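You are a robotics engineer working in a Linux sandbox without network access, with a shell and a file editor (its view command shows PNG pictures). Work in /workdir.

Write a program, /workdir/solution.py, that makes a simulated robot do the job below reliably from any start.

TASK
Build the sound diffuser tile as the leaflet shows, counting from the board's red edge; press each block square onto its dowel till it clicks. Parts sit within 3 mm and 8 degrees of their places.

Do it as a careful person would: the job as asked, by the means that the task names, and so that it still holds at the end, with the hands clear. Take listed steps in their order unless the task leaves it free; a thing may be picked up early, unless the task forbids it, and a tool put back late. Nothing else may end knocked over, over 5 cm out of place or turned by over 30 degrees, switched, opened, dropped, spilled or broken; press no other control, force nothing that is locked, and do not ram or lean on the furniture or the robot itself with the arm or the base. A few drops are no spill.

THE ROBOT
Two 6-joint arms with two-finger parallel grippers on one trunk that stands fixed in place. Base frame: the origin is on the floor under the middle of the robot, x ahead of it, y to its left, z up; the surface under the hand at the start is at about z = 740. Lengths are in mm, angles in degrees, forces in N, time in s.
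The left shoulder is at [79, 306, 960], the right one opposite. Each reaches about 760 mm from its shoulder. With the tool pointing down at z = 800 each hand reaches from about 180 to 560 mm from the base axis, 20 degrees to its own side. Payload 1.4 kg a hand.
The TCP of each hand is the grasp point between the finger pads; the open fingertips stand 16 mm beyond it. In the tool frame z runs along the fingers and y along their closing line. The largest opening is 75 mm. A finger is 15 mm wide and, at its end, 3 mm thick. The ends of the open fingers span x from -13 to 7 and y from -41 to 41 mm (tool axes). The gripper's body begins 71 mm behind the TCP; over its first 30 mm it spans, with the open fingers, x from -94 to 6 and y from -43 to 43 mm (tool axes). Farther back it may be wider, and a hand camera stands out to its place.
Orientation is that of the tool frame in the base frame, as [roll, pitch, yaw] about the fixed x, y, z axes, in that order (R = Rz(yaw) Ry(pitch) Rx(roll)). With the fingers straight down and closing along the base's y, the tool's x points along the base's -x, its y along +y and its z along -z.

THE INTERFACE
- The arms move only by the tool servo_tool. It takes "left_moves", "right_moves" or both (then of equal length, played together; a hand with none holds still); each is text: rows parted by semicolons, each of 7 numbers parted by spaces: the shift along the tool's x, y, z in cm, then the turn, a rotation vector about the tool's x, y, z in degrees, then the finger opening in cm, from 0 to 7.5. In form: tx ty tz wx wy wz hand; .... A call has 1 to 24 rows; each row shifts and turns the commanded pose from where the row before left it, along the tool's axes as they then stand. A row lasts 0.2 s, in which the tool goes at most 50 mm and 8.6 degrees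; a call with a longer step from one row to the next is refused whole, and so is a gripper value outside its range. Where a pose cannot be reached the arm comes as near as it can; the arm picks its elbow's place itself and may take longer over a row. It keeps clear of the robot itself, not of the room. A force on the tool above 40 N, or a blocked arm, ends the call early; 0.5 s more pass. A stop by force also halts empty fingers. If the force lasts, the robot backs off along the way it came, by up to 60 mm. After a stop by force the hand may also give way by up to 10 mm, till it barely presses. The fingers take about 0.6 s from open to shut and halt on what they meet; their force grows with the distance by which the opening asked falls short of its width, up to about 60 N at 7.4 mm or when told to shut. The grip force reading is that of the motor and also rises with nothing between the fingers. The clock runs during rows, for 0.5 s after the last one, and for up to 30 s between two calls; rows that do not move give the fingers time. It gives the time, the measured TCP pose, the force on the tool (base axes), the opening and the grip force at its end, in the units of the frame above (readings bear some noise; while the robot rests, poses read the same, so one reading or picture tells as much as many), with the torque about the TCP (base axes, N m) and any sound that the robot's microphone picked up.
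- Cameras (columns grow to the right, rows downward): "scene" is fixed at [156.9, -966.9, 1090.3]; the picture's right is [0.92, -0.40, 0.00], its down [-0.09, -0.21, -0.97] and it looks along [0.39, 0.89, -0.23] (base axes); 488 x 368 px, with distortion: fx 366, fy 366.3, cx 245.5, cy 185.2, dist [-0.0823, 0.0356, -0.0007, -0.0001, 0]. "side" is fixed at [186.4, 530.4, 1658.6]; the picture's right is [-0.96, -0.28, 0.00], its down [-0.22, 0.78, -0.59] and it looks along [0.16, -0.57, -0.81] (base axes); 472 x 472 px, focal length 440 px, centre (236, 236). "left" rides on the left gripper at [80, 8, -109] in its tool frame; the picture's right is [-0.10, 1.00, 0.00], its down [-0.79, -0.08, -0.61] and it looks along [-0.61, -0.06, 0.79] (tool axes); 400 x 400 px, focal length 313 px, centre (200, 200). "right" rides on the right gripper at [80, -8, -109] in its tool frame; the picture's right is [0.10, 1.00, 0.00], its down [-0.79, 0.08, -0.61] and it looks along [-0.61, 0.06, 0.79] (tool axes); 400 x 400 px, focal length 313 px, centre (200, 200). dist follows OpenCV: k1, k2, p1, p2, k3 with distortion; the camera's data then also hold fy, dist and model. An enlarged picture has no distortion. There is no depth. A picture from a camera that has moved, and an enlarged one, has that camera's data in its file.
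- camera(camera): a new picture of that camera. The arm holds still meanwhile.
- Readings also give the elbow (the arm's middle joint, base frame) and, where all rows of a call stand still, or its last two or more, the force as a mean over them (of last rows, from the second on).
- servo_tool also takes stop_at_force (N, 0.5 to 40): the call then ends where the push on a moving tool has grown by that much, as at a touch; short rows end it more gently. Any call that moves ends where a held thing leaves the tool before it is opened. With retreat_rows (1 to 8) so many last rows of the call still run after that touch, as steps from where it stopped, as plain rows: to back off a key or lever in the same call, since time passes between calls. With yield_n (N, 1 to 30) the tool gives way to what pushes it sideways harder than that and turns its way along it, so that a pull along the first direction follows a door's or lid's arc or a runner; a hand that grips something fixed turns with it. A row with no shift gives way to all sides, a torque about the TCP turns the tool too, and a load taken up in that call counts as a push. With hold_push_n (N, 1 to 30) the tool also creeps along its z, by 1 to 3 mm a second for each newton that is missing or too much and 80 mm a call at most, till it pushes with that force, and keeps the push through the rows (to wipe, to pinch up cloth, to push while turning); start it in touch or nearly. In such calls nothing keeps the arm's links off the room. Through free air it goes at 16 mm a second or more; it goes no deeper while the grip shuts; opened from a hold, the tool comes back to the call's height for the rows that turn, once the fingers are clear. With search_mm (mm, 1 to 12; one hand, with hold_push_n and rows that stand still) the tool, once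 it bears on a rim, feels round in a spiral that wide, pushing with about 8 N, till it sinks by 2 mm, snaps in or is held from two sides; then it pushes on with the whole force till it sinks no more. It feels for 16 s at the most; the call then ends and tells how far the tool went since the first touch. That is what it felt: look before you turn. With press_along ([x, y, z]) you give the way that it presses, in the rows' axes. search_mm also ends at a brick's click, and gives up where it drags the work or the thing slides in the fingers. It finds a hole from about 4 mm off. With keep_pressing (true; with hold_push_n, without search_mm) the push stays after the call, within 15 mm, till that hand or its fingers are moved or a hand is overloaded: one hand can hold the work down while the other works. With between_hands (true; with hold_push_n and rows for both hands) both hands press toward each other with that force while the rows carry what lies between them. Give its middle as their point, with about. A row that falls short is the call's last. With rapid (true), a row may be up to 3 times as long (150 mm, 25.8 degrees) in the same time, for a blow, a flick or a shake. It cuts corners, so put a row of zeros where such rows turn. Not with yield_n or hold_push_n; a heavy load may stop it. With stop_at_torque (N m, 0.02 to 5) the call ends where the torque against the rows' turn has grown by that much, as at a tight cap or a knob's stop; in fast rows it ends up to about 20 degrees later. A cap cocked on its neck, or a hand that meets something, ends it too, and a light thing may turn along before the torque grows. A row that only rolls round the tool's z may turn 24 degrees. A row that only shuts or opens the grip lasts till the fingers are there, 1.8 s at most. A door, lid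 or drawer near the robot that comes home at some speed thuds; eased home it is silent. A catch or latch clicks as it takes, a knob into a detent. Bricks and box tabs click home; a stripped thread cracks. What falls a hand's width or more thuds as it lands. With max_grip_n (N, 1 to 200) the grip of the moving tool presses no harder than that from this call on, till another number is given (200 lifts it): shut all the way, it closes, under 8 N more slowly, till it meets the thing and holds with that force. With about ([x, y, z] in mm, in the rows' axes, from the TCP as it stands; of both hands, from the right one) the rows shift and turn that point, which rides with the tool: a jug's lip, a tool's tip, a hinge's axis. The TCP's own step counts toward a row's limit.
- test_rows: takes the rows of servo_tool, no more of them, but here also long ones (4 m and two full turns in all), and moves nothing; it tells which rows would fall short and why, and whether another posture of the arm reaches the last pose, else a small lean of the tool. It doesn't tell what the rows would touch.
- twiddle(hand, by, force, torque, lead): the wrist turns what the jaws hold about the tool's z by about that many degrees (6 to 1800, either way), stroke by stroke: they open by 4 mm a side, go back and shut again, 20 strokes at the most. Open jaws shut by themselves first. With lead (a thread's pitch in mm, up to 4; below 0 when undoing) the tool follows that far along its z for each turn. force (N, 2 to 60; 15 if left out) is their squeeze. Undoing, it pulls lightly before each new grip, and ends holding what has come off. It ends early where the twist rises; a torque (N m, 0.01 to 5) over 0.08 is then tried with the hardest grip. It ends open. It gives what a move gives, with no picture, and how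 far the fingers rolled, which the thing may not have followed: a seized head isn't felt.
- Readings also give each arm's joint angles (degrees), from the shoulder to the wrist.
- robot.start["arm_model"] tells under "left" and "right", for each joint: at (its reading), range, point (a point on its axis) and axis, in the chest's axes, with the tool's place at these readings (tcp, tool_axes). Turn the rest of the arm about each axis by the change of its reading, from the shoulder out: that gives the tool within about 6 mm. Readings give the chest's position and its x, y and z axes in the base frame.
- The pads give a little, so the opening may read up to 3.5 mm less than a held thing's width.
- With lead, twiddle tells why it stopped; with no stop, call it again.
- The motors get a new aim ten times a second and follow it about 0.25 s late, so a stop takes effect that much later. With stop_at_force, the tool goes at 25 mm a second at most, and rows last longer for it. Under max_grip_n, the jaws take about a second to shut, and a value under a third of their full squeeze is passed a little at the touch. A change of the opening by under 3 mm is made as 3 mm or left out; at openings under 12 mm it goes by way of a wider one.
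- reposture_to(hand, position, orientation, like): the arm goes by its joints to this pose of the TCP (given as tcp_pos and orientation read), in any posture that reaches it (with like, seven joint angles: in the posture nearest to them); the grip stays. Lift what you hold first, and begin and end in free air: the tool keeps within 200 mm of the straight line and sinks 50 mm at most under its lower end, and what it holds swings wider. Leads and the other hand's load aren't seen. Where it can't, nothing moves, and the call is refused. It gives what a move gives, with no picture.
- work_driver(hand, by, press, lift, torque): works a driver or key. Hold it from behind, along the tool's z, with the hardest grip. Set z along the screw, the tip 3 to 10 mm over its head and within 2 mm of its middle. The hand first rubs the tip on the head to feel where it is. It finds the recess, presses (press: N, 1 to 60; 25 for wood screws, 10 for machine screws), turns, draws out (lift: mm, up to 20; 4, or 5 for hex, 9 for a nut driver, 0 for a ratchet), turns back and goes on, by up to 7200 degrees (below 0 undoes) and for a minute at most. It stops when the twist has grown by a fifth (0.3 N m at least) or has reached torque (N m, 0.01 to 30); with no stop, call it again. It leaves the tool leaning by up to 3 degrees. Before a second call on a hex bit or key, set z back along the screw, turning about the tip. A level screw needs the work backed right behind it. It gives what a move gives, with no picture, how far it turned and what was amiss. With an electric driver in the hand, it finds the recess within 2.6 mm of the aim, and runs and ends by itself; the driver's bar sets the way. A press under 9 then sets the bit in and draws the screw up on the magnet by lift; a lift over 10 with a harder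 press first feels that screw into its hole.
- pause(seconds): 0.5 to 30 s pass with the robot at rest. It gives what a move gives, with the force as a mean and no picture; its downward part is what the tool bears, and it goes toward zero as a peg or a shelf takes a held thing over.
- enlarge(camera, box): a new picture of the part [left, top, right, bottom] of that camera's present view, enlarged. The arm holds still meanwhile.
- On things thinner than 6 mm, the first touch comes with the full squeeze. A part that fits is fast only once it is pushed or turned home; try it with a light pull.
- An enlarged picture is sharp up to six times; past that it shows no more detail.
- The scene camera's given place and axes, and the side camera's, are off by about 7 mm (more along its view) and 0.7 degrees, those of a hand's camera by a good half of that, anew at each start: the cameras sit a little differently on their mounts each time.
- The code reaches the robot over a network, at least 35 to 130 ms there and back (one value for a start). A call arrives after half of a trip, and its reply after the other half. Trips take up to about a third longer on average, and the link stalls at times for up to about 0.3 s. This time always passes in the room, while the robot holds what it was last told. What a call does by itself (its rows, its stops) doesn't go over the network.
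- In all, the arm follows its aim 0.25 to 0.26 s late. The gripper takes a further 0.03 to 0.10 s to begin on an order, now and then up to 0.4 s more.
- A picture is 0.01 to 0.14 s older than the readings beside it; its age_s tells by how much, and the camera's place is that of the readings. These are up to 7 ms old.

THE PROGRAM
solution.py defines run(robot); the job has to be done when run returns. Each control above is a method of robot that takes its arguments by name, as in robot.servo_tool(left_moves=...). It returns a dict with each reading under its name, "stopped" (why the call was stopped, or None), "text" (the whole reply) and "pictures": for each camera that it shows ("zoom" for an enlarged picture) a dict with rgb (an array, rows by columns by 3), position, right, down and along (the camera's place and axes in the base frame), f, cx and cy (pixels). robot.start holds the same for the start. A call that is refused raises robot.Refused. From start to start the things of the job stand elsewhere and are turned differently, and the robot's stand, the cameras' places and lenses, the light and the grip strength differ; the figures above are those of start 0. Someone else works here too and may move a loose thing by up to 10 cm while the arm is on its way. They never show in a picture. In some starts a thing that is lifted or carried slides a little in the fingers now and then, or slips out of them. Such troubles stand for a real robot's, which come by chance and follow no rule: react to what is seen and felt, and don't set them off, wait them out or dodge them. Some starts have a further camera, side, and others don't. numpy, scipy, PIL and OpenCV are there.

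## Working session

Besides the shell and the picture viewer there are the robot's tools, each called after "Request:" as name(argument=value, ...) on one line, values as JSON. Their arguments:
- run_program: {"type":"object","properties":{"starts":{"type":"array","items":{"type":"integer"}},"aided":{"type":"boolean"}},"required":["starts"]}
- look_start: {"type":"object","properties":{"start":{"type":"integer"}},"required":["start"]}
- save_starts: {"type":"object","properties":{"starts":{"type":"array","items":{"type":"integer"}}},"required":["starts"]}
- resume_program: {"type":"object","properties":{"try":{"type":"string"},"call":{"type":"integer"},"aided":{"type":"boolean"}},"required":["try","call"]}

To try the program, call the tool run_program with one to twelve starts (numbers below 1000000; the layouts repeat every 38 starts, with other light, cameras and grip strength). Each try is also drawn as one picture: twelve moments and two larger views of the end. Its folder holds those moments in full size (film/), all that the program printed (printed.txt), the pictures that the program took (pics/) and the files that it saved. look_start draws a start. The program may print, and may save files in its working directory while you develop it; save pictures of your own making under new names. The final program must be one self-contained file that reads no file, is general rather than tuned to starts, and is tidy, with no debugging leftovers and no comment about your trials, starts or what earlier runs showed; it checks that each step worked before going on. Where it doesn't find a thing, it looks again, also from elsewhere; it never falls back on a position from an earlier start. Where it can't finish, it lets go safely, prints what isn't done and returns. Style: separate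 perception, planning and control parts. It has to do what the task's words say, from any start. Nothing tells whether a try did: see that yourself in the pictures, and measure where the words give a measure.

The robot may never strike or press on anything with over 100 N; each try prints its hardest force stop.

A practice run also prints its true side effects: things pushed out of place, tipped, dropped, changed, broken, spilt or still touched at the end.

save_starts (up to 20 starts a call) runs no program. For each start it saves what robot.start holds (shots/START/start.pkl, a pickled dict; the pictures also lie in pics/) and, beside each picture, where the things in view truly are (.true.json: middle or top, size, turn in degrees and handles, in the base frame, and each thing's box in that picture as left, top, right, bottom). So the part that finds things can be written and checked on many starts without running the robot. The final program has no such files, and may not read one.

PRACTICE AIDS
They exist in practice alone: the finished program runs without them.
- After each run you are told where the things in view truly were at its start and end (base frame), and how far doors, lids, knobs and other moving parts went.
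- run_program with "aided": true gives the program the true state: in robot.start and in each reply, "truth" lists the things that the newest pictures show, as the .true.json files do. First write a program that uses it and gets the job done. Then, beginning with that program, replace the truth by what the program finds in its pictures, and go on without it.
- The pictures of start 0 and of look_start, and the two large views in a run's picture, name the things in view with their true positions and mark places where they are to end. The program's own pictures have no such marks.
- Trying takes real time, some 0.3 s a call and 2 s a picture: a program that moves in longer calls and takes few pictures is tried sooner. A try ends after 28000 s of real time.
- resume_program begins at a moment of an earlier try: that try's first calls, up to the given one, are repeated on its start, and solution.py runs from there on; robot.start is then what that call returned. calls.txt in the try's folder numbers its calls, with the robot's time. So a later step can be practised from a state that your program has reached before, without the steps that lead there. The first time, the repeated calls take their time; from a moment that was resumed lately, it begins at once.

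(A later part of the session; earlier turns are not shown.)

```bash
cd /workdir; cat src/5_job.py
```

```text
class Rig:
    """Takes either hand to postures and viewpoints; only one is over the table at a time."""

    def __init__(self, robot, scene):
        self.scene, self.planner = scene, Planner(scene)
        self.hands = {arm: Hand(robot, arm) for arm in scene.arms.values()}

    @staticmethod
    def rest_posture(arm):
        return arm.solve(make_pose((200, 490 * arm.sign, 1000), tool_rotation(0.7 * arm.sign, 0.0)))

    def move(self, arm, joints, opening=None):
        hand = self.hands[arm]
        way = self.planner.route(arm, hand.aim, joints, max(hand.opening, opening or 0))
        if way is None:
            raise Setback(f"no free way for the {arm.side} arm")
        hand.travel(way, opening)

    def park(self, arm):
        if np.max(abs(self.hands[arm].aim - self.rest_posture(arm))) > 0.05:
            self.move(arm, self.rest_posture(arm))

    def go(self, arm, joints, opening=None):
        for other in self.hands:
            if other is not arm:
                self.park(other)
        self.move(arm, joints, opening)

    def rise(self, arm):
        hand = self.hands[arm]
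        tool = arm.true_tool(hand.aim)
        hand.slide(raised(tool, self.planner.free_height(arm, tool, hand.opening)))

    def go_above(self, arm, tool, opening=None):
        height = self.planner.free_height(arm, tool, opening or self.hands[arm].opening)
        self.go(arm, arm.joints_for(raised(tool, height)), opening)

    def nearest_arm(self, point):
        return min(self.hands, key=lambda arm: np.hypot(*(point[:2] - arm.foot[:2, 3])))

    def look(self, arm, target, distance, turn, tilt):
        """A view of the target, or None. Turn and tilt are wishes, in degrees; the turn counts
        from the way that leads from the arm's foot to the target."""
        yaw = bearing(arm, target) + np.radians(turn)
        opening = None if self.scene.load(arm) else FULL_OPENING
        joints = self.planner.viewpoint(arm, target, distance, yaw, np.radians(tilt))
        if joints is None:
            return None
        self.go(arm, joints, opening)
        return self.hands[arm].picture()


# ======================================================================================
# The job
# ======================================================================================

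class Unfinished(Exception):
    """The job can't be taken any further."""


class Surveyor:
    """Looks round till the board, the leaflet and the blocks are known."""

    def __init__(self, rig):
        self.rig, self.scene = rig, rig.scene
        self.hints = []  # where blocks that have gone missing were last known to be
        self.ghosts = []  # places at which a closer look showed no block

    def survey(self):
        self.scene.clear()
        views = []
        for arm in self.rig.hands:
            views += self.calibrate(arm)
        self.read_leaflet(views)
        for arm in reversed(self.rig.hands):
            views += self.sweep(arm, 0.0)
        for view in views:
            self.scene.observe(view)
        find_blocks(self.scene, views)
        for view in views:
            self.scene.observe(view)
            dump("survey", self.scene, view)  # DEV

    def locate_board(self, arm):
        """A view in which the arm's camera is matched to the board."""
        scene = self.scene
        for x, y in ((430, -30), (380, 60), (380, -140), (500, 0), (450, -200), (450, 160)):
            middle = scene.board.local[:2, 3] + (x - 430, y + 30) if scene.board else (x, y)
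            view = self.rig.look(arm, np.r_[middle, TABLE_Z], 440, 15 * arm.sign, 5)
            seen = find_board([view]) if view else None
            if seen is None:
                continue
            fresh = scene.board is None
            if fresh:
                scene.board = Board(seen)
                scene.add(scene.board)
                scene.doubt_slide(scene.board, 40.0, 8.0)
            if match_board(scene, view):
                return view
            dump("noboard", self.scene, view)  # DEV
            if fresh:
                scene.remove(scene.board)
                scene.board = None
        raise Setback("the board wasn't found")

    def calibrate(self, arm):
        """Learn the arm's errors from views of the board in differing postures."""
        views = [self.locate_board(arm)]
        for distance, turn, tilt in ((350, 40, 10), (280, 65, 0), (300, -15, 0), (300, 25, 25),
                                     (380, 0, 10), (330, 50, 15), (260, 20, 5)):
            view = self.rig.look(arm, self.scene.board.local[:3, 3], distance, turn * arm.sign, tilt)
            if view and match_board(self.scene, view):
                views.append(view)
            if len(views) == 5:
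                return views
        raise Setback(f"the {arm.side} camera's pictures don't match the board")

    def read_leaflet(self, views):
        scene, looks = self.scene, []
        for aside in (-120, -40, -200, 60, 160):
            target = scene.board.local[:3, 3] + (170, aside, 40)
            arm = self.rig.nearest_arm(target)
            view = self.rig.look(arm, target, 330, -np.degrees(bearing(arm, target)), 30)
            if view is None:
                continue
            looks.append(view)
            for other in views + looks:
                scene.observe(other)
            pose = find_leaflet(looks, scene.board)
            dowels = find_dowels(scene, views + looks)
            if pose is None or dowels is None:
                continue
            scene.leaflet, scene.board.dowels = Leaflet(pose), dowels
            scene.add(scene.leaflet)
            scene.doubt_slide(scene.leaflet, 10.0, 5.0)
            scene.doubt(scene.leaflet, spread(3.0, 0.3))
            for other in [view] + views + looks:
                scene.fit(other)
            scene.plan = read_plan(scene, looks)
            log("plan", scene.plan and "".join(scene.plan.get(c, "-")[0] for c in CELLS), scene.leaflet.local[:3, 3])  # DEV
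            if scene.plan:
                views += looks
                return
            scene.remove(scene.leaflet)
            scene.leaflet = None
        raise Setback("the leaflet couldn't be read")

    def sweep(self, arm, turn):
        """Views that cover the arm's side of the table round the board."""
        views = []
        for ahead, aside in ((200, 280), (100, 170), (30, 310), (-60, 200), (-140, 290), (-150, 60)):
            target = self.scene.board.local[:3, 3] + (ahead, aside * arm.sign, 20)
            view = self.rig.look(arm, target, 370, turn, 0)
            if view:
                self.scene.observe(view, fingers=True)
                views.append(view)
        return views

    def study(self, arm, target, distance, turn=0.0, tilt=5.0):
        """Look at the target and update the scene; returns the sightings."""
        view = self.rig.look(arm, target, distance, turn, tilt)
        return self.take_in(view) if view else {}

    def take_in(self, view):
        """Update the scene from a view; returns the sightings."""
        scene, load, before = self.scene, self.scene.load(view.arm), self.scene.snapshot()
        dump("before", self.scene, view)  # DEV
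        sightings = scene.observe(view)
        slid = find_load(scene, view) if load and sightings.get(load, UNSEEN).quality < 0.88 else None
        if slid is not None:
            scene.restore(before)
            scene.assign(load, view.arm, slid)
            scene.doubt(load, spread(1.5, 2.0))
            sightings = scene.observe(view)
        dump("after", self.scene, view, sightings)  # DEV
        for block in scene.loose:
            if block.tumbled and sightings.get(block, UNSEEN).good and find_hole(scene, view, block):
                raise Setback(f"the {block} has its hole at the other end")
        return sightings

    def confirm(self, block):
        """Make sure, by views of its own, that a loose block is where it is thought to be."""
        place = block.local[:3, 3]
        for turn in (0, 50, -50):
            sighting = self.study(self.rig.nearest_arm(place), place, 280, turn).get(block, UNSEEN)
            if sighting.good:
                return
            if sighting.bad:
                break
        self.ghosts.append(place)
        self.forget(block, place)
        raise Setback(f"the {block} isn't where it was")

    def forget(self, block, place):
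        self.hints.append(np.r_[place[:2], TABLE_Z + 20])
        self.scene.remove(block)

    def find_missing(self):
        """Look for the blocks whose places are unknown: round the hints, then everywhere."""
        scene, views = self.scene, []
        for (turn, tilt), hint in itertools.product(((0, 0), (50, 10), (-50, 10), (0, -25)), self.hints):
            view = self.rig.look(self.rig.nearest_arm(hint), hint, 400, turn, tilt)
            if view:
                scene.observe(view)
                views.append(view)
                dump("hint", self.scene, view)  # DEV
        for turn in (None, 30, -30):
            for arm in self.rig.hands if turn else ():
                views += self.sweep(arm, turn)
            find_blocks(scene, views, () if self.hints else self.ghosts, bool(self.hints))
            if scene.complete:
                self.hints = []
                return


class Mounting:
    """Brings a held block down between its neighbours, onto its dowel and home."""
    HOVER = 7.0

    def __init__(self, surveyor, transfer):
        self.surveyor, self.scene = surveyor, surveyor.scene
        self.block, self.cell = transfer.block, transfer.cell
        self.hand = surveyor.rig.hands[transfer.put.arm]
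        self.seat = inverse(self.scene.board.local) @ transfer.target
        self.earlier_clicks = self.hand.clicks

    @property
    def clicked(self):
        return self.hand.clicks > self.earlier_clicks

    def tool(self, shift=(0.0, 0.0, 0.0)):
        """The tool's pose with the block so far from its seat, in the board's axes."""
        return self.scene.board.local @ shifted(self.seat, shift) @ inverse(self.block.local)

    @property
    def foot(self):
        return transform(self.block.local, (0, 0, -self.block.size[2] / 2))

    @property
    def height(self):
        return transform(self.hand.tool, self.foot)[2] - transform(self.tool(), self.foot)[2]

    @property
    def rest(self):
        """The tool's pose with the block on its dowel, as it would be without the push."""
        return raised(self.hand.tool, -self.height)

    def carry_out(self):
        """Ends with the block clicked home and let go, or else with a setback."""
        for _ in range(2):
            try:
                self.lower()
                self.press_home()
            except Setback:
                if not self.clicked:
                    raise
            rest = self.rest
            self.hand.ease(rest, 2.5)
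            if self.clicked:
                self.hand.open(OPENING, self.hand.arm.joints_for(rest))
                break
        if not self.clicked:
            raise Setback(f"the {self.block} came off its dowel again")

    def lower(self):
        if self.height < DOWEL_HEIGHT / 2:
            return
        self.sight()
        for gate in entry_gates(self.scene, self.cell):
            if not any(self.pass_edges(gate) for _ in range(4)):
                raise Setback(f"the {self.block} didn't pass its neighbours")
        if not any(self.thread(aside) for aside in ((0, 0), (0, 0), (2, 0), (-1, 2), (-1, -2))):
            raise Setback(f"the {self.block} didn't go onto its dowel")

    def sight(self):
        """Measure anew how the block sits in the fingers and where the board is."""
        held = self.block.local
        self.scene.doubt(self.block, spread(1.0, 1.5))
        self.scene.doubt_slide(self.scene.board, 1.0, 0.4)
        sightings = self.surveyor.take_in(self.hand.picture())
        tile = tile_sighting(self.scene.board, sightings)
        log("   sight", transform(self.hand.tool, self.foot) - transform(self.tool(), self.foot), "tile %d %.2f" % (tile.marks, tile.edges))  # DEV
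        if sightings.get(self.block, UNSEEN).bad or displacement(self.block, held, self.block.local) > 8:
            raise Setback(f"the {self.block} has slid in the fingers")
        if tile.marks >= 30 and tile.edges < 0.5:
            raise Setback("the board isn't where it was")

    def hover(self, gate):
        self.hand.slide(raised(self.tool(gate), self.HOVER), 10.0, 0.7)
        self.sight()
        if self.height < gate[2] + self.HOVER / 2:
            self.hand.slide(raised(self.tool(gate), self.HOVER), 10.0, 0.7)
        self.hand.settle(raised(self.tool(gate), self.HOVER), self.foot, 1.4)

    def pass_edges(self, gate):
        self.hover(gate)
        self.hand.slide(raised(self.tool(gate), -7.0), 2.5, 0.7)
        log("   gate", gate, transform(self.hand.tool, self.foot) - transform(self.tool(gate), self.foot))  # DEV
        return self.height < gate[2] - 3

    def thread(self, aside):
        """Let the hole feel its way onto the dowel under a light, growing push."""
        gate = np.r_[aside, DOWEL_HEIGHT - 1]
        self.hover(gate)
        self.hand.slide(self.tool(gate), 2.0, 0.6)
        for forces in (np.linspace(1, 4, 13), np.linspace(4, 10, 13)):
            self.hand.push(itertools.repeat(self.tool(gate)), forces, 0.8)
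            log("   thread", forces[-1], transform(self.hand.tool, self.foot) - transform(self.tool(), self.foot))  # DEV
            if self.clicked or self.height < DOWEL_HEIGHT / 2:
                return True
        return False

    def press_home(self):
        """A block that leans jams on its dowel, so each further press tips it the other way."""
        for force in PRESS_FORCES:
            lean = np.zeros(3)
            self.press(force * np.minimum(np.linspace(0.4, 2.0, 9), 1), lean, lean, 0.5)
            for step in np.radians([2.0, 1.8, 1.5, 1.2]):
                if self.clicked:
                    return
                upright = unit(np.cross((self.hand.tool @ self.block.local)[:3, 2],
                                        self.scene.board.local[:3, 2]))
                self.press([force] * 9, lean, lean + step * upright, 1.0)
                lean = lean + step * upright
            if self.clicked:
                return
            self.hand.ease(self.rest, 1.0)
            self.sight()
        raise Setback(f"the {self.block} didn't click")

    def press(self, forces, first_lean, last_lean, shake):
        """Press the block down while the aim turns about its foot from one lean to the other."""
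        foot = transform(self.tool(), self.foot)
        self.hand.push([from_step(np.r_[foot, lean]) @ shifted(self.tool(), -foot)
                        for lean in np.linspace(first_lean, last_lean, len(forces))], forces, shake)
        log("   pressed", forces[-1], self.clicked, np.degrees(last_lean), self.hand.reply[self.hand.side + "_contact_force"], np.degrees(to_step(self.hand.tool @ inverse(self.tool()))[3:]))  # DEV


class Builder:
    """Carries the blocks to the board in the leaflet's order."""
    MOST_SETBACKS, MOST_STEPS = 40, 160

    def __init__(self, rig):
        self.rig, self.scene, self.planner = rig, rig.scene, rig.planner
        self.surveyor = Surveyor(rig)
        self.sequencer = self.transfer = self.last_take = None
        self.failures = 0  # of the present transfer

    def open_cells(self):
        filled = {block.cell for block in self.scene.blocks}
        return [cell for cell in self.scene.plan or CELLS if cell not in filled]

    def build(self):
        setbacks, upset = 0, True
        for _ in range(self.MOST_STEPS):
            try:
                if upset:
                    self.recover()
                    upset = False
                if not self.open_cells():
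                    self.check_tile()
                    return
                self.take_step()
            except Setback as setback:
                print(f"Trying again: {setback}.")
                log("SETBACK", clock(), REC.n, setback)  # DEV
                setbacks, upset = setbacks + 1, True
                setbacks += 2  # DEV
                if setbacks > self.MOST_SETBACKS:
                    break
        raise Unfinished("too many steps went wrong")

    def take_step(self):
        """Survey the table, deliver the block that is held, or else pick up the next one."""
        held = [block for block in self.scene.blocks if block not in self.scene.resting]
        if self.sequencer is None:
            self.surveyor.survey()
            self.sequencer = Sequencer(self.scene, self.planner)
        elif held:
            self.deliver(held[0])
        else:
            self.transfer = None
            if not self.scene.complete:
                self.surveyor.find_missing()
            self.transfer, self.failures = self.choose_transfer(), 0
            self.pick(self.transfer.block, self.transfer.take)

    def choose_transfer(self):
        cells = self.open_cells()
        kind = min((self.scene.plan[cell] for cell in cells), key=BLOCK_HEIGHTS.get)
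        transfer = self.sequencer.next_transfer(
            kind, [cell for cell in cells if self.scene.plan[cell] == kind])
        if transfer is None:
            dump("stuck", self.scene, self.rig.hands[self.scene.arms["left"]].picture())  # DEV
            for block in self.scene.loose:
                self.surveyor.confirm(block)
            raise Unfinished(f"no {kind} block can be brought to the board")
        log("TRANSFER", clock(), REC.n, transfer.block, transfer.block.local[:2, 3], transfer.take.arm.side, np.degrees(heading(transfer.take.tool)), transfer.cell or transfer.target[:2, 3], np.degrees(heading(transfer.put.tool)))  # DEV
        return transfer

    def inspect(self, grip, target, distance):
        """Look at the target with the tool headed much as for the grip."""
        yaw, tilt = np.degrees(heading(grip.tool))
        return self.surveyor.study(grip.arm, target, distance,
                                   yaw - np.degrees(bearing(grip.arm, target)), np.clip(tilt, 0, 30))

    def pick(self, block, grip):
        arm, hand = grip.arm, self.rig.hands[grip.arm]
        hold = inverse(block.local) @ grip.tool
        sightings = self.inspect(grip, block.local[:3, 3], 240)
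        for other in self.scene.loose:
            sighting = sightings.get(other, UNSEEN)
            if sighting.bad or (other is block and not sighting.good):
                self.surveyor.confirm(other)
        self.rig.go_above(arm, self.free_grip(block, hold, grip), grip.opening)
        hover = raised(block.local @ hold, 42.0)
        hand.slide(hover, 25.0, 0.5)
        hand.settle(hover, GRIP_POINT, 6.0)
        if self.surveyor.take_in(hand.picture()).get(block, UNSEEN).doubtful:
            raise Setback(f"the {block} isn't under the fingers")
        tool = self.free_grip(block, hold, grip)
        hand.slide(tool, 12.0, 0.7)
        hand.settle(tool, GRIP_POINT, 2.0)
        hand.shut()
        if not hand.holding:
            raise Setback(f"the fingers missed the {block}")
        self.last_take = grip._replace(tool=tool)
        self.scene.assign(block, arm, squared_in_fingers(inverse(hand.tool) @ block.local))
        self.scene.doubt(block, spread(1.0, 1.5))
        self.rig.rise(arm)

    def free_grip(self, block, hold, grip):
        """The tool's pose for this hold of the block as last seen, provided there is room."""
        tool = block.local @ hold
        gaps = self.planner.room((block, "unknown")).gaps(placed_shape(tool, hand_shape(grip.opening)))
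        if gaps.min() < LEAST_GAP - 2 or not grip.arm.reaches(tool):
            raise Setback(f"the {block} needs another grip")
        return tool

    def deliver(self, block):
        planned = self.transfer if self.failures < 4 else self.sequencer.delivery(block, None)
        if planned is None or self.failures > 8:
            raise Unfinished(f"the held {block} can't be put down")
        self.check_destination(planned)
        self.transfer = self.sequencer.delivery(block, planned)
        if self.transfer is None:
            raise Unfinished(f"there is no place for the held {block}")
        if self.transfer.cell:
            self.mount(self.transfer)
        else:
            self.set_down(self.transfer)

    def check_destination(self, transfer):
        """Look at the held block and at where it is to go."""
        block, board = transfer.block, self.scene.board
        for distance in (250, 320, 380):
            target = board.seat(transfer.cell, block.kind) if transfer.cell else transfer.target
            self.scene.doubt(block, spread(1.0, 1.5))
            sightings = self.inspect(transfer.put, np.r_[target[:2, 3], TABLE_Z + 20], distance)
            tile = tile_sighting(board, sightings)
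            log("   destination tile %d %.2f" % (tile.marks, tile.edges))  # DEV
            if transfer.cell and tile.edges < 0.6:
                self.scene.doubt_slide(board, 60.0, 15.0)
                self.surveyor.locate_board(block.carrier)
            elif sightings.get(block, UNSEEN).good:
                return
        if transfer.cell:
            raise Setback(f"the held {block} and its place aren't seen clearly")

    def mount(self, transfer):
        block, arm = transfer.block, transfer.put.arm
        self.rig.go_above(arm, transfer.put.tool)
        mounting = Mounting(self.surveyor, transfer)
        mounting.carry_out()
        log("   HOME")  # DEV
        self.scene.assign(block, self.scene.board, mounting.seat)
        self.scene.doubt_slide(block, 0.3, 1.0)
        self.scene.doubt_slide(self.scene.board, 1.5, 0.5)
        block.cell = transfer.cell
        self.sequencer.setbacks.clear()
        self.rig.rise(arm)

    def set_down(self, transfer):
        block, (arm, tool) = transfer.block, transfer.put[:2]
        hand = self.rig.hands[arm]
        self.rig.go_above(arm, tool)
        hand.slide(raised(tool, 6.0), 10.0, 0.5)
        hand.settle(raised(tool, 6.0), GRIP_POINT, 3.0)
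        hand.slide(raised(tool, -2.0), 3.0, 0.5)
        hand.open(min(FULL_OPENING, hand.width + 17), hand.aim)
        self.scene.assign(block, None, resting_pose(hand.tool @ block.local, block.size))
        self.scene.doubt_slide(block, 1.5, 3.0)
        block.detours += 1
        self.rig.rise(arm)

    def check_tile(self):
        """Look at the finished tile: every block has to show at its seat."""
        middle = self.scene.board.local[:3, 3] + (0, 0, 50)
        unseen = set(self.scene.blocks)
        for turn, arm in itertools.product((0, 40), self.rig.hands):
            sightings = self.surveyor.study(arm, middle, 330, turn * arm.sign, -10.0)
            log("NOTE final", arm.side, tile_sighting(self.scene.board, sightings), [(b.cell, s) for b, s in sightings.items() if s.bad and isinstance(b, Block)])  # DEV
            unseen = {block for block in unseen if sightings.get(block, UNSEEN).bad}
            if not unseen and tile_sighting(self.scene.board, sightings).edges > 0.6:
                return
        raise Unfinished("every block clicked, but the pictures of the tile don't match the leaflet")

    def recover(self):
        """Bring both hands into free air, and the scene into line with what they hold."""
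        self.failures += 1
        if self.transfer:
            arm, tool = self.transfer.put[:2]
            self.sequencer.setbacks.update((self.transfer.block, self.transfer.cell,
                                            (arm, round(np.degrees(heading(tool)[1])))))
        for arm, hand in self.rig.hands.items():
            block = self.scene.load(arm)
            if block and not hand.holding:
                self.surveyor.forget(block, hand.tool[:3, 3])
            if hand.width < OPENING - 4 and not self.scene.load(arm):
                hand.open(OPENING, hand.joints)
            self.rig.rise(arm)

    def withdraw(self):
        """Put down what is still held and take both hands out of the way."""
        for _ in range(3):
            try:
                self.recover()
                for block in filter(None, map(self.scene.load, self.rig.hands)):
                    self.let_down(block)
                for arm in self.rig.hands:
                    self.rig.park(arm)
                return
            except Setback as setback:
                print(f"While withdrawing: {setback}.")

    def let_down(self, block):
        """Set the held block on a free spot, or else back where it was taken from."""
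        self.set_down(self.sequencer.delivery(block, None)
                      or Transfer(block, None, self.last_take, None, None))


def run(robot):
    robot = Recorder(robot)  # DEV
    builder = Builder(Rig(robot, Scene(robot.start)))
    try:
        builder.build()
        print("The tile is built: every block clicked onto its dowel.")
    except Unfinished as reason:
        cells = ", ".join(f"row {row + 1} column {column + 1}" for row, column in builder.open_cells())
        print(f"Not finished: {reason}. Without a block, counting from the red edge: {cells or 'none'}.")
    finally:
        builder.withdraw()
```

```bash
cd /workdir; cat src/3_planning.py
```

```text
# ======================================================================================
# Planning
# ======================================================================================

OPENING = 53.0
GRIP_POINT = np.array([-1.0, 0.0, 7.0])  # the middle of the pads' contact, in the tool frame
GRIP_DEPTHS = (8.0, 12.0, 18.0, 26.0)  # of that point under a block's top
TILTS = (-40, -30, -20, -10, 0, 8, 15, 22, 28, 34, 40, 45, 50, 54, 58, 61)  # degrees
FLIP_TILTS = {-40: 50, 50: -40, 54: -36}  # degrees, before and after a quarter turn
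BEST_TILT = 15  # degrees: the wrist then stands right over the block
LEAST_GAP, ROOMY_GAP, TRAVEL_GAP = 4.0, 14.0, 20.0
LEAST_RESERVE = 2.6  # degrees
PRESS_FORCES = (21.0, 27.0)
QUARTERS = np.radians([0, 90, 180, 270])
DOWN = np.array([0.0, 0.0, -1.0])
DETOUR_COST, CLEARING_COST = 4.0, 9.0
HIGH_POSTURES = np.radians([(-12, -10, 22, 0), (12, -27, 15, 0)])  # of the four middle joints
WALL_GAP = 96.0  # behind the middle of the leaflet
PLATFORM = (make_pose((35, 0, 820)), np.array([250.0, 860.0, 60.0]))

Grip = namedtuple("Grip", "arm tool opening cost blockers")
Site = namedtuple("Site", "room rise pressed")
Transfer = namedtuple("Transfer", "block take put target cell")


@functools.lru_cache
def hand_shape(opening):
    """The hand as spheres (x, y, z, radius) in the tool frame; most are mere points."""
    points = []
    for z in np.linspace(FINGER_SECTIONS[0, 0], FINGER_SECTIONS[-1, 0], 14):
        rear, inner, outer = (np.interp(-z, -FINGER_SECTIONS[:, 0], column)
                              for column in FINGER_SECTIONS.T[1:])
        points += itertools.product(np.linspace(rear, FINGER_FRONT, int((FINGER_FRONT - rear) / 9) + 2),
                                    np.outer((-1, 1), opening / 2 + np.r_[inner, outer]).flat, [z])
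    points += [(x, y, z) for x, y, z in itertools.product(np.linspace(-94, 6, 11),
                                                          np.linspace(-43, 43, 9), (-71, -86, -101))
               if z == -71 or abs(x + 44) > 49 or abs(y) > 42]
    motor = [(-44, 0, z, 34) for z in (-120, -145, -170)]
    camera = [(x, 0, -117, 14) for x in range(0, 70, 15)] + [(88, 0, -117, 24)]
    return np.r_[np.c_[points, np.zeros(len(points))], motor, camera]


def block_shape(block):
    """Points on the surface of a held block, as spheres in the tool frame."""
    ticks = [np.linspace(-side / 2, side / 2, int(side / 12) + 2) for side in block.size]
    points = np.array(list(itertools.product(*ticks)))
    points = points[np.any(abs(points) > block.size / 2 - 0.1, axis=1)]
    return np.c_[transform(block.local, points), np.zeros(len(points))]


def placed_shape(tool, shape):
    return np.c_[transform(tool, shape[:, :3]), shape[:, 3]]


def top_of(pose, size):
    return pose[2, 3] + abs(pose[2, :3]) @ size / 2


def grip_pose(point, yaw, tilt, cant):
    rotation = rot_z(yaw) @ rot_x(np.radians(cant)) @ tool_rotation(0.0, np.radians(tilt))
    return make_pose(point - rotation @ GRIP_POINT, rotation)


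def heading(tool):
    """The yaw and tilt of a tool whose closing line is level."""
    yaw = np.arctan2(-tool[0, 1], tool[1, 1])
    return yaw, np.arctan2(tool[:2, 2] @ (np.cos(yaw), np.sin(yaw)), -tool[2, 2])


def bearing(arm, point):
    return np.arctan2(point[1] - arm.foot[1, 3], point[0] - arm.foot[0, 3])


def pushing_aim(arm, tool, force):
    """The aim at which the tool, stopped at this pose, pushes down with that force."""
    joints = arm.joints_for(raised(tool, -FLEX * force))
    return joints + arm.lead(joints, transform(tool, GRIP_POINT), force * DOWN)


def aligned(pose, direction):
    """The pose turned by the least angle that lays one of its axes along the direction."""
    axis = max((sign * axis for axis in pose[:3, :3].T for sign in (-1, 1)),
               key=lambda axis: axis @ direction)
    turn = unit(np.cross(axis, direction)) * np.arccos(min(1.0, axis @ direction))
    return make_pose(pose[:3, 3], Rotation.from_rotvec(turn).as_matrix() @ pose[:3, :3])


def squared_in_fingers(local):
    """Where closing fingers bring a block, in the tool frame."""
    return shifted(aligned(local, (0, 1, 0)), (0, -local[1, 3], 0))


def resting_pose(pose, size):
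    """The nearest pose at which a block rests on the table."""
    pose = aligned(pose, (0, 0, 1))
    return raised(pose, TABLE_Z - 2 * pose[2, 3] + top_of(pose, size))


def entry_gates(scene, cell):
    """Where a block on its way down to the cell passes its neighbours' top edges, as shifts from
    its seat in the board's axes. It keeps as far from each edge as taller neighbours let it."""
    beside = [(cell_point(block.cell)[:2] - cell_point(cell)[:2], block.size[2])
              for block in scene.blocks if block.cell and max(abs(np.subtract(block.cell, cell))) == 1]
    shifts = np.array(list(itertools.product(np.arange(-2.5, 2.6, 0.25), repeat=2)))
    gates = []
    for level in sorted({height for _, height in beside}, reverse=True):
        risk = 0.01 * np.sum(shifts ** 2, axis=1)
        for place, height in beside:
            gap = np.max(abs(shifts - place), axis=1) - BLOCK_WIDTH
            risk += np.exp(-gap / 1.5) if height == level else (height > level) * (gap < 0.7)
        gates.append(np.r_[shifts[np.argmin(risk)], level])
    return gates


class Room:
    """Obstacles, as boxes (pose, size) under names."""
    FAR = 40.0

    def __init__(self, boxes):
        self.names = list(boxes)
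        self.poses = np.array([pose for pose, _ in boxes.values()])
        self.halves = np.array([size for _, size in boxes.values()]) / 2
        self.extents = np.einsum("mij,mj->mi", abs(self.poses[:, :3, :3]), self.halves)

    def gaps(self, spheres):
        """The distance from the spheres to each box, up to FAR; below zero where they overlap."""
        low = np.min(spheres[:, :3] - spheres[:, 3:], axis=0) - self.FAR
        high = np.max(spheres[:, :3] + spheres[:, 3:], axis=0) + self.FAR
        middles = self.poses[:, :3, 3]
        near = np.all((middles + self.extents > low) & (middles - self.extents < high), axis=1)
        local = (spheres[:, :3] - middles[near, None]) @ self.poses[near, :3, :3]
        beyond = abs(local) - self.halves[near, None]
        distances = np.linalg.norm(np.maximum(beyond, 0), axis=2) + np.minimum(beyond.max(axis=2), 0)
        gaps = np.full(len(self.names), self.FAR)
        gaps[near] = np.min(distances - spheres[:, 3], axis=1, initial=self.FAR)
        return gaps


def platform_gap(arm, joints, opening):
    """The hand's distance from the robot's platform as the robot reckons it, by its readings."""
    hand = placed_shape(arm.links(joints)[-1], hand_shape(opening))
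    return Room({"platform": PLATFORM}).gaps(hand)[0]


class Planner:
    """Finds free ways and viewpoints for the arms in the scene as it is known."""

    def __init__(self, scene):
        self.scene = scene

    def room(self, without=()):
        scene = self.scene
        boxes = {"table": (make_pose((500, 0, TABLE_Z - 50)), (2000, 2000, 100)),
                 "unknown": (make_pose((500, 0, TABLE_Z)), (2000, 2000, 2 * BLOCK_HEIGHTS["grey"])),
                 "platform": PLATFORM}
        for arm in scene.arms.values():
            boxes[arm] = (arm.foot, (110, 110, 220))
        if scene.board:
            field = 3 * PITCH + 2 * DOWEL_RADIUS
            boxes["dowels"] = (scene.board.local, (field, field, BOARD_SIZE[2] + 2 * DOWEL_HEIGHT))
        if scene.leaflet:
            boxes["stand"] = (scene.leaflet.local @ make_pose((0, 0, -60)), (300, 297, 120))
            boxes["wall"] = (make_pose(scene.leaflet.local[:3, 3] + (WALL_GAP + 100, 0, 0)),
                             (200, 2000, 2000))
        elif scene.board:
            boxes["stand"] = (make_pose(scene.board.local[:3, 3] + (170, 0, 0), rot_y(LEAFLET_LEAN)),
                              (100, 600, 2 * LEAFLET_SIZE[1]))
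        for body in scene.bodies:
            if not isinstance(body.carrier, ArmModel):
                boxes[body] = (body.pose(), body.size)
        return Room({name: box for name, box in boxes.items() if name not in without})

    def shape(self, arm, opening):
        load = self.scene.load(arm)
        return np.r_[hand_shape(BLOCK_WIDTH), block_shape(load)] if load else hand_shape(opening)

    def free_height(self, arm, tool, opening):
        """How far to rise from this pose to be clear for travel, within the arm's reach."""
        room, shape, height = self.room(), self.shape(arm, opening), 0.0
        while (height < 180 and arm.reaches(raised(tool, height + 8), 1.0)
               and room.gaps(placed_shape(raised(tool, height), shape)).min() < TRAVEL_GAP + 4):
            height += 8
        return height

    def route(self, arm, start, goal, opening):
        """Postures that lead from start to goal over the obstacles, or None."""
        room, shape = self.room(), self.shape(arm, opening)

        def gaps(joints):
            return np.r_[room.gaps(placed_shape(arm.true_tool(joints), shape)),
                         platform_gap(arm, joints, opening or BLOCK_WIDTH)]

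        def free(a, b, needed):
            count = int(np.degrees(abs(b - a) @ (1, 1, 1, 0.6, 0.4, 0.3)) / 2) + 2
            return all(np.all(gaps(joints) >= needed) for joints in np.linspace(a, b, count))

        def lifted(joints, needed):
            """The posture itself, and those reached from it on the way to a high posture."""
            postures = [joints + share * np.r_[0, high - joints[1:5], 0]
                        for share, high in itertools.product((0.2, 0.45, 0.7, 1), HIGH_POSTURES)]
            return [joints] + [posture for posture in postures if free(joints, posture, needed)]

        for gap in (TRAVEL_GAP, 2 * LEAST_GAP, 1.0):
            needed = np.minimum(np.minimum(gaps(start), gaps(goal)) - 2, gap)
            if free(start, goal, needed):
                return [goal]
            ways = [(start, first, second, goal) for first, second in
                    itertools.product(lifted(start, needed), lifted(goal, needed))]
            for way in sorted(ways, key=lambda way: np.linalg.norm(np.diff(way, axis=0), axis=1).sum()):
                if free(way[1], way[2], needed):
                    return [b for a, b in zip(way, way[1:]) if b is not a]
        return None

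    def viewpoint(self, arm, target, distance, yaw, tilt):
        """A free posture from which the camera sees the target, as near as may be to the
        wished distance and heading, or None."""
        room, shape = self.room(), self.shape(arm, FULL_OPENING)
        sight = rot_y(np.radians(-21))[:, 2]  # the middle of the view ahead of the fingers
        changes = itertools.product((0, 25, -25, 50, -50, 80, -80, 120, 170),
                                    (0, 20, -20, 45, -45, 80, -80),
                                    (0, -8, 8, -16, 16, -25, 25, -35, 35, 45))
        for farther, turn, lean in sorted(changes, key=lambda c: np.abs(c) @ (0.3, 0.6, 1)):
            rotation = tool_rotation(yaw + np.radians(turn), tilt + np.radians(lean))
            tool = make_pose(target - rotation @ (arm.mount[:3, 3] + (distance + farther) * sight),
                             rotation)
            if (distance + farther > 170 and arm.reaches(tool, 4.0)
                    and room.gaps(placed_shape(tool, shape)).min() > TRAVEL_GAP
                    and platform_gap(arm, arm.joints_for(tool), FULL_OPENING) > LEAST_GAP):
                return arm.joints_for(tool)
        return None


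class Sequencer:
    """Chooses which block goes where next, by which arm and with which grip."""

    def __init__(self, scene, planner):
        self.scene, self.planner = scene, planner
        self.setbacks = Counter()  # by block, by cell and by (arm, tilt)
        corners = transform(scene.board.local, box_corners(BOARD_SIZE) * 0.8)
        known = np.r_[corners, [block.local[:3, 3] for block in scene.blocks]]
        self.table = cv2.convexHull(known[:, :2].astype(np.float32))

    def site(self, block, pose, pressed):
        foot = 2 * pose[2, 3] - top_of(pose, block.size)
        rise = 22 + max([DOWEL_HEIGHT] + [
            top_of(other.pose(), other.size) - foot for other in self.scene.resting
            if other is not block and np.linalg.norm((other.pose() - pose)[:2, 3]) < 72])
        return Site(self.planner.room((block, "unknown", pressed and "dowels")), rise, pressed)

    def judge(self, arm, tool, opening, site, grace=0.0):
        """The grip at this tool pose, with the loose blocks in its way, or None. The limits
        on gaps and on the joints' reserve are eased by grace."""
        room, rise, pressed = site
        joints = arm.joints_for(tool)
        reserve = arm.reserve(joints)
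        if min(reserve, arm.reserve(arm.joints_for(raised(tool, rise)))) < LEAST_RESERVE - grace:
            return None
        gaps = room.gaps(placed_shape(tool, hand_shape(opening)))
        blockers = [name for name, gap in zip(room.names, gaps) if gap < LEAST_GAP - grace]
        if not all(name in self.scene.loose for name in blockers):
            return None
        if any(platform_gap(arm, pushing_aim(arm, tool, force), opening) < LEAST_GAP - grace
               for force in ((0, 10, *PRESS_FORCES) if pressed else (0,))):
            return None
        tight = ramp(gaps[gaps >= LEAST_GAP], ROOMY_GAP, LEAST_GAP)
        cost = np.sum(tight ** 2) + ramp(reserve, 12.0, 0.0) + CLEARING_COST * len(blockers)
        cost += ((np.degrees(heading(tool)[1]) - BEST_TILT) / 35) ** 2
        if pressed:
            lead = arm.lead(joints, tool[:3, 3], PRESS_FORCES[0] * DOWN)
            cost += (np.degrees(np.linalg.norm(lead[3:])) / 9) ** 4
        return Grip(arm, tool, opening, cost, blockers)

    def all_grips(self, block, pose, pressed=False, tilts=TILTS, skew=0, cant=0, short=0):
        """The grips of the block at this pose, each with its key (arm, tilt, depth). They are
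        skew to its faces and canted sideways by so many degrees, and so far short of its middle."""
        site, top = self.site(block, pose, pressed), top_of(pose, block.size)
        middle = transform(pose, (0, 0, min(block.size[2] / 2 - 10, 15)))
        yaws = [np.arctan2(-axis[0], axis[1]) + np.radians(skew + turn)
                for axis in pose[:3, :2].T if abs(axis[2]) < 0.5 for turn in (0, 180)]
        depths = [depth for depth in GRIP_DEPTHS if depth + 17 < 2 * (top - pose[2, 3])]
        for arm, tilt, depth, yaw in itertools.product(self.scene.arms.values(), tilts, depths, yaws):
            point = np.r_[middle[:2], top - depth] - short * rot_z(yaw)[:, 0]
            grip = self.judge(arm, grip_pose(point, yaw, tilt, cant), OPENING + abs(skew) / 2, site)
            if grip:
                extra = (depths[-1] - depth) / 25 + (skew / 12) ** 2 + (cant / 6) ** 2 + (short / 6) ** 2
                yield (arm, tilt, depth), grip._replace(cost=grip.cost + extra + self.setbacks[arm, tilt])

    @staticmethod
    def best_by_key(grips):
        return dict(sorted(grips, key=lambda entry: -entry[1].cost))

    def grips(self, block, pose, pressed=False):
        return self.best_by_key(self.all_grips(block, pose, pressed))

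    def rough_grips(self, block):
        """Grips that will do to fetch a block from the end of the arm's reach."""
        ways = itertools.product((0, 10, -10, 20, -20, 30, -30), (0, 7, -7, 13, -13), (0, 6, 11))
        return self.best_by_key(entry for way in ways for entry in
                                self.all_grips(block, block.local, False, TILTS[-4:], *way))

    @staticmethod
    def pair(takes, puts):
        """The cost and the two ends of the best grip that serves at both."""
        return min(((takes[key].cost + puts[key].cost, takes[key], puts[key])
                    for key in takes if key in puts), key=lambda option: option[0],
                   default=(np.inf, None, None))

    @staticmethod
    def cheapest(grips):
        return min(grips.values(), key=lambda grip: grip.cost, default=Grip(None, None, 0, 1e3, []))

    def spots(self, block, reserved, lying=False):
        """Free places on the table, roomiest first, out of the reserved grips' way."""
        radius = np.hypot(BLOCK_WIDTH, max(BLOCK_WIDTH, lying * block.size[2])) / 2
        room = self.planner.room(without=(block, "unknown", "table"))
        hands = [placed_shape(grip.tool, hand_shape(grip.opening)) for grip in reserved]
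        others = [other.pose()[:2, 3] for other in self.scene.resting if other is not block]
        left, near, width, depth = cv2.boundingRect(self.table)
        found = []
        for x, y in itertools.product(range(left, left + width, 10), range(near, near + depth, 10)):
            if cv2.pointPolygonTest(self.table, (x, y), False) < 0:
                continue
            column = Room({block: (make_pose((x, y, TABLE_Z)), 2 * np.r_[radius, radius, block.size[2]])})
            axis = np.array([(x, y, TABLE_Z + z, radius) for z in np.linspace(0, block.size[2], 4)])
            gap = room.gaps(axis).min()
            if gap > 10 and all(column.gaps(hand)[0] > ROOMY_GAP for hand in hands):
                space = min([130] + [np.hypot(*(other - (x, y))) for other in others])
                found.append(((130 - space) / 30 + (Room.FAR - gap) / 30, np.array([x, y], float)))
        chosen = []
        for crowding, spot in sorted(found, key=lambda entry: entry[0]):
            if len(chosen) < 24 and all(np.hypot(*(spot - other)) > 45 for _, other in chosen):
                chosen.append((crowding, spot))
        return chosen

    def detour(self, block, takes, seats, reserved):
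        """A transfer to a place on the table from which the block can go on, or None."""
        best = (np.inf, None)
        for (crowding, spot), yaw in itertools.product(self.spots(block, reserved), (0, 30, 60)):
            if crowding + self.cheapest(takes).cost >= best[0] - 1:
                break
            target = make_pose(np.r_[spot, TABLE_Z + block.size[2] / 2], rot_z(np.radians(yaw)))
            there = {key: grip for key, grip in self.grips(block, target).items() if not grip.blockers}
            cost, take, put = self.pair(takes, there)
            onward = self.pair(there, seats)[0] - self.cheapest(seats).cost if seats else 0.0
            if cost + crowding + min(onward, 3 * DETOUR_COST) < best[0]:
                best = (cost + crowding + min(onward, 3 * DETOUR_COST),
                        Transfer(block, take, put, target, None))
        return best[1]

    def set_downs(self, block, arm, local, tilt):
        """The free grips of this tilt, best first, that set a block held so down on the table."""
        lying, puts = abs((tool_rotation(0.0, tilt) @ local[:3, :3])[2, 2]) < 0.7, []
        for (crowding, spot), yaw in itertools.product(self.spots(block, (), lying), range(0, 360, 20)):
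            rotation = tool_rotation(np.radians(yaw), tilt) @ local[:3, :3]
            target = resting_pose(make_pose(np.r_[spot, TABLE_Z], rotation), block.size)
            tool = target @ inverse(local)
            put = arm.reaches(tool, LEAST_RESERVE) and self.judge(
                arm, tool, OPENING, self.site(block, target, False), 2.5)
            if put and not put.blockers:
                puts.append(put._replace(cost=put.cost + crowding))
        return sorted(puts, key=lambda put: put.cost)

    def flips(self, block, pose):
        """Grips, best first, each with the tilt that then turns the block toward upright."""
        found = []
        for (_, tilt, _), grip in self.all_grips(block, pose, tilts=FLIP_TILTS):
            after = np.radians(FLIP_TILTS[tilt])
            turned = tool_rotation(0.0, after) @ (inverse(grip.tool) @ pose)[:3, :3]
            if turned[2, 2] > pose[2, 2] + 0.4:
                found.append((grip, after))
        return sorted(found, key=lambda flip: flip[0].cost)

    def righting(self, block):
        """A transfer that brings a fallen block a step nearer to standing on the table: it is
        turned by a quarter, or else laid where that can be done. None if there is no way."""
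        def promising(pose):
            return pose[2, 2] > 0.9 or any(not grip.blockers for grip, _ in self.flips(block, pose))

        plain = sorted((self.grips(block, block.local) or self.rough_grips(block)).values(),
                       key=lambda grip: grip.cost)
        options = self.flips(block, block.local)[:6] + [(grip, heading(grip.tool)[1]) for grip in plain[:6]]
        for take, tilt in sorted(options, key=lambda option: len(option[0].blockers)):
            local = inverse(take.tool) @ block.local
            put = next((put for put in self.set_downs(block, take.arm, local, tilt)
                        if promising(put.tool @ local)), None)
            transfer = put and self.unblocked(Transfer(block, take, put, put.tool @ local, None))
            if transfer:
                return transfer
        return None

    def unblocked(self, transfer, reserved=(), tried=()):
        """The transfer itself, or one that first takes a block out of its way, or None."""
        if transfer is None:
            return None
        blockers = transfer.take.blockers + transfer.put.blockers
        if not blockers:
            return transfer
        reserved, tried = (*reserved, transfer.take, transfer.put), (*tried, transfer.block)
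        for block in sorted(blockers, key=lambda block: -block.size[2]):
            takes = {key: grip for key, grip in self.grips(block, block.local).items()
                     if block.upright and not set(grip.blockers) & set(tried)}
            clearing = self.unblocked(self.detour(block, takes, None, reserved), reserved, tried)
            if clearing:
                return clearing
        return None

    def next_transfer(self, kind, cells):
        """The next move toward filling these cells with blocks of this kind, or None."""
        for block in self.scene.loose:
            transfer = not block.upright and self.righting(block)
            if transfer:
                return transfer
        blocks = [block for block in self.scene.loose if block.kind == kind and block.upright]
        if not blocks:
            return None
        takes = {block: self.grips(block, block.local) for block in blocks}
        seats = {cell: self.grips(Block(kind, None), self.scene.board.seat(cell, kind), True)
                 for cell in cells}
        direct, costs = {}, {}
        for block, cell in itertools.product(blocks, cells):
            direct[block, cell] = self.pair(takes[block], seats[cell])
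            round_about = (self.cheapest(takes[block]).cost + self.cheapest(seats[cell]).cost
                           + DETOUR_COST * (1 + block.detours ** 2 / 2))
            costs[block, cell] = min(direct[block, cell][0], round_about)
        for cell in sorted(cells, key=lambda cell: (self.setbacks[cell] // 2, -self.farness(cell))):
            def total(block):
                later = [other for other in cells if other != cell]
                rest = min(sum(min(costs[pair], 20) for pair in zip(order, later)) for order in
                           itertools.permutations(other for other in blocks if other is not block))
                return costs[block, cell] + 0.6 * rest + 2 * self.setbacks[block]

            for block in sorted(blocks, key=total) if seats[cell] else ():
                cost, take, put = direct[block, cell]
                transfer = None
                if cost > costs[block, cell]:
                    transfer = self.unblocked(
                        self.detour(block, takes[block] or self.rough_grips(block), seats[cell],
                                    [self.cheapest(seats[cell])]))
                if take and not transfer:
                    transfer = self.unblocked(
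                        Transfer(block, take, put, self.scene.board.seat(cell, kind), cell))
                if transfer:
                    return transfer
        return None

    def delivery(self, block, planned):
        """Where the held block can go as it now sits in the fingers: to the planned place if
        there is one, else onto a free spot of the table. None if there is no such place."""
        arm = block.carrier
        if planned:
            if planned.cell:
                seat = self.scene.board.seat(planned.cell, block.kind)
                targets = [seat @ make_pose(rotation=rot_z(turn)) for turn in QUARTERS]
            else:
                targets = [resting_pose(planned.put.tool @ block.local, block.size)]
            site = self.site(block, targets[0], bool(planned.cell))
            puts = [self.judge(arm, target @ inverse(block.local), OPENING, site, 2.5)
                    for target in targets]
            puts = [put for put in puts if put and not put.blockers]
            if puts:
                put = min(puts, key=lambda put: put.cost)
                return Transfer(block, None, put, put.tool @ block.local, planned.cell)
        for turn in QUARTERS[[0, 1, 3, 2]]:
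            top = rot_y(turn) @ block.local[:3, 2]
            tilt = np.arctan2(-top[0], -top[2])
            puts = self.set_downs(block, arm, block.local, tilt) if top[2] < -0.3 else []
            if puts:
                return Transfer(block, None, puts[0], puts[0].tool @ block.local, None)
        return None

    def farness(self, cell):
        """Far cells are filled first: the hand has to lean over the near ones to reach them."""
        point = transform(self.scene.board.local, cell_point(cell))
        return min(np.hypot(*(point - arm.foot[:3, 3])[:2]) for arm in self.scene.arms.values())
```

```bash
cd /workdir; cat src/9_dev.py exp/e7.py exp/e8.py dev/rep.py dev/ed.py dev/build.py
```

```text
import pickle, time
np.set_printoptions(precision=1, suppress=True, linewidth=200)
cv2.setNumThreads(1)
REC=None
import builtins
def log(*a):
    if REC: builtins.print(*a,file=REC.file,flush=True)
    else: builtins.print(*a,flush=True)
def print(*a,**k):
    if REC and str(a[0]).startswith('Trying'): return
    builtins.print(*a,**k)
def clock(): return REC.clock if REC else 0
class Recorder:
    def __init__(s,robot):
        global REC; REC=s
        s.robot=robot; s.start=robot.start; s.Refused=robot.Refused; s.file=open('log.txt','w'); s.clock=0; s.n=0; s.k=0; s.pics={}; s.last=None
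        os.makedirs('dump',exist_ok=True)
    known=None; tcp=[]; held=[]
    def monitor(s,r):
        if 'left_tcp_pos' in r: s.held=s.tcp; s.tcp=[np.array(r[k+'_tcp_pos']) for k in SIDES if 20<r[k+'_grip_width']<50]
        T=r.get('truth') or []
        if s.known is None: s.known=list(s.start.get('truth') or [])
        for t in T:
            c=np.array(t['centre'])
            if any(k['name']==t['name'] and np.linalg.norm(c-k['centre'])<3.5 and abs(k['tilt']-t['tilt'])<4 for k in s.known): continue
            s.known.append(t)
            if not any(np.linalg.norm(c-p)<60 for p in s.tcp+s.held) or 'board' in t['name']: log('MOVED',s.n,s.clock,t['name'],t['centre'],t['yaw'],t['tilt'])
    def __getattr__(s,name):
        def call(**kw):
            s.n+=1
            try: r=getattr(s.robot,name)(**kw)
            except s.Refused as e: log('!! refused',s.n,name,e); raise
            s.clock=r.get('clock',s.clock)
            s.reply=r; s.monitor(r)
            if name=='camera': s.last=r
            else:
                extra=[l for l in r['text'].split('\n') if l and l!='heard: snap' and not l.startswith(('left_','right_','left joints','right joints','chest','clock','stops so far','head pan'))]
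                if extra or r['stopped']: log('!!',s.n,s.clock,r['stopped'],extra)
            return r
        return call
def truth_of(b,view):
    P=b.pose(view.tool); T=[t for t in view.truth or [] if t['name'].startswith(b.kind if isinstance(b,Block) else 'dowel')]
    return min(T,key=lambda t:np.linalg.norm(t['centre']-P[:3,3])) if T else None
def state(scene):
    nm=lambda c: None if c is None else 'board' if c is scene.board else c.side
    return dict(cov=scene.covariance.copy(),plan=scene.plan,dowels=scene.board and scene.board.dowels,arms={k:(a.errors.copy(),a.neutral,a.mount) for k,a in scene.arms.items()},
        bodies=[(getattr(b,'kind',type(b).__name__),b.local,nm(b.carrier),b.slot,getattr(b,'cell',None)) for b in scene.bodies])
def load_dump(path):
    d=pickle.load(open(path,'rb')); S=d['state']; sc=Scene(pickle.load(open('/workdir/shots/0/start.pkl','rb')))
    sc.covariance=S['cov']; sc.plan=S['plan']
    for k,a in sc.arms.items(): a.errors,a.neutral,a.mount=S['arms'][k]
    for kind,local,c,slot,cell in S['bodies']:
        if kind=='Board': b=sc.board=Board(local); b.dowels=S['dowels']
        elif kind=='Leaflet': b=sc.leaflet=Leaflet(local)
        else: b=Block(kind,local); b.cell=cell
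        b.slot=slot; b.carrier=sc.board if c=='board' else sc.arms.get(c); sc.bodies.append(b)
    v=View(sc.arms[d['side']],d['picture'],d['opening']); v.truth=d['truth']; v.tool,v.camera=d['poses']
    return sc,v
def dump(tag,scene,view,sightings=None):
    if not REC: return
    L=scene.load(view.arm)
    if L and tag=='before': REC.grip=L.local
    if L and tag=='after':
        d=to_step(inverse(REC.grip)@L.local)
        if np.linalg.norm(d[:3])>2.5 or np.linalg.norm(d[3:])>.04: log('SLID',REC.k,REC.n,d[:3],np.degrees(d[3:]))
    if tag!='after':
        REC.k+=1
        pickle.dump(dict(state=state(scene),picture=view.picture,side=view.arm.side,opening=view.opening,truth=view.truth,poses=(view.tool,view.camera)),open('dump/%03d_%s.pkl'%(REC.k,tag),'wb'))
    for b,s in (sightings or {}).items():
        if s.doubtful:
            t=truth_of(b,view) if not isinstance(b,Leaflet) else None
            log('   see',REC.k,'call',REC.n,'BAD' if s.bad else 'ok' if s.good else 'weak',getattr(b,'kind',type(b).__name__),'held' if isinstance(b.carrier,ArmModel) else getattr(b,'cell',''),b.pose(view.tool)[:3,3],s.area,'%.2f'%s.colour,s.marks,'%.2f'%s.edges,t and (t['centre'],t['tilt']))

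def overlay(scene, view, scale=1):
    im=cv2.resize(view.rgb[...,::-1].astype(np.uint8),None,fx=scale,fy=scale,interpolation=cv2.INTER_CUBIC)
    b=scene.present(view)
    m=EdgeMatch(view,b,b,view.opening>70) if b else None
    if m and len(m.point):
        m.search(2*m.slack)
        for p,ok in zip(m.pixel,(m.weight>0)&(abs(m.misses())<m.slack)):
            cv2.circle(im,tuple(np.rint(((p+.5)*scale-.5)*16).astype(int).tolist()),16,(0,255,0) if ok else (255,0,255),-1,cv2.LINE_AA,4)
    return im
PAL=np.array([(120,200,230),(0,120,255),(200,0,150),(50,50,50),(0,0,220),(0,160,0),(255,255,255)],np.float32)
def classes(view): return (view.colours@PAL*(0.5+0.5*view.free[...,None])).astype(np.uint8)
def sheet(ims,cols,name='/workdir/view/a.png'):
    ims=list(ims)
    while len(ims)%cols: ims.append(ims[0]*0)
    cv2.imwrite(name,np.vstack([np.hstack(ims[i:i+cols]) for i in range(0,len(ims),cols)]))
def run(robot):
    robot=Recorder(robot)
    scene,v=load_dump('/workdir/runs/021_start39/dump/068_before.pkl'); scene.observe(v)
    b=Builder(Rig(robot,scene)); arm=scene.arms['right']; block=scene.load(arm); hand=b.rig.hands[arm]; hand.opening=0
    b.sequencer=Sequencer(scene,b.planner)
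    seat=scene.board.seat((1,2),'orange'); now=hand.tool@block.local
    target=max((seat@make_pose(rotation=rot_z(t)) for t in QUARTERS),key=lambda t:np.trace(t[:3,:3].T@now[:3,:3]))
    m=Mounting(b.surveyor,Transfer(block,None,Grip(arm,None,0,0,[]),target,(1,2)))
    try: m.carry_out()
    except Setback as s: log('SETBACK',s)
    log('done',m.clicked,hand.width,m.height)
    scene.remove(block); b.rig.rise(arm)
def run(robot):
    robot=Recorder(robot)
    scene,v=load_dump('/workdir/runs/021_start39/dump/068_before.pkl'); scene.observe(v)
    b=Builder(Rig(robot,scene)); arm=scene.arms['right']; block=scene.load(arm); hand=b.rig.hands[arm]; hand.opening=0
    b.sequencer=Sequencer(scene,b.planner)
    seat=scene.board.seat((1,2),'orange'); now=hand.tool@block.local
    target=max((seat@make_pose(rotation=rot_z(t)) for t in QUARTERS),key=lambda t:np.trace(t[:3,:3].T@now[:3,:3]))
    m=Mounting(b.surveyor,Transfer(block,None,Grip(arm,None,0,0,[]),target,(1,2)))
    def report(tag):
        v=hand.picture(); t=truth_of(block,v); dump('x',scene,v)
        log(tag,m.clicked,'F',hand.reply['right_contact_force'],'foot',transform(hand.tool,m.foot)-transform(m.tool(),m.foot),'lean',np.degrees((hand.tool@block.local)[:2,2]),'truth',t['centre'],t['tilt'])
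    report('start')
    for f in (8,14,21):
        hand.push([m.tool()]*5,[f]*5,0.5); report(f)
    last=np.zeros(3)
    for s in ((4,0),(8,0),(12,0),(16,0),(0,0),(-8,0),(0,-8),(8,-8),(0,8),(8,8)):
        if m.clicked: break
        s=np.r_[s,0]; hand.push([shifted(m.tool(),x) for x in np.linspace(last,s,7)],[21]*7,0.8); last=s; report(s)
    rest=m.rest; hand.ease(rest,2.5); report('eased'); hand.open(OPENING,arm.joints_for(rest)); report('open')
import sys,glob,re
for d in sorted(glob.glob('/workdir/runs/%s_*'%sys.argv[1])):
    L=open(d+'/log.txt').read().split('\n'); n=lambda k: sum(k in l for l in L)
    print(d.split('/')[-1],[l[5:21] for l in L if l.startswith('plan')],'transfers',n('TRANSFER'),'home',n('HOME'),'gates',n('   gate'),'stuck',sum(float(l.split()[-1].strip(']') or l.split()[-2])>-3 for l in L if l.startswith('   gate')),'thread',n('thread 4'),n('thread 10'),'press',n('pressed'),'doubt',n('   see'))
    E=[re.sub(r' +',' ',l).replace('[ ','[').replace('.0,',',')[:150] for l in L if l.startswith(('MOVED','SETBACK','!!','SLID','NOCLICK','NOTE'))]
    for l in E[:int(sys.argv[2]) if len(sys.argv)>2 else 10]: print('    ',l)
def sub(f,a,b):
    f='/workdir/src/'+f; s=open(f).read(); assert s.count(a)==1,(f,a,s.count(a)); open(f,'w').write(s.replace(a,b))
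def cut(f,a,b,new):
    f='/workdir/src/'+f; s=open(f).read(); assert s.count(a)==1,(f,a,s.count(a)); i=s.index(a); j=s.index(b,i+1) if b else len(s); open(f,'w').write(s[:i]+new+s[j:])
import glob,sys,re
src=''.join(open(f).read() for f in sorted(glob.glob('/workdir/src/[0-8]*.py')))
if 'final' in sys.argv:
    src=''.join(l for l in src.splitlines(True) if not l.rstrip().endswith('# DEV'))
else:
    src='import os\nos.environ["OPENBLAS_NUM_THREADS"]="1"\n'+src+open('/workdir/src/9_dev.py').read()
    for a in sys.argv[1:]: src+='\n\n'+open(a).read()
open('/workdir/solution.py','w').write(src.rstrip()+'\n')
```

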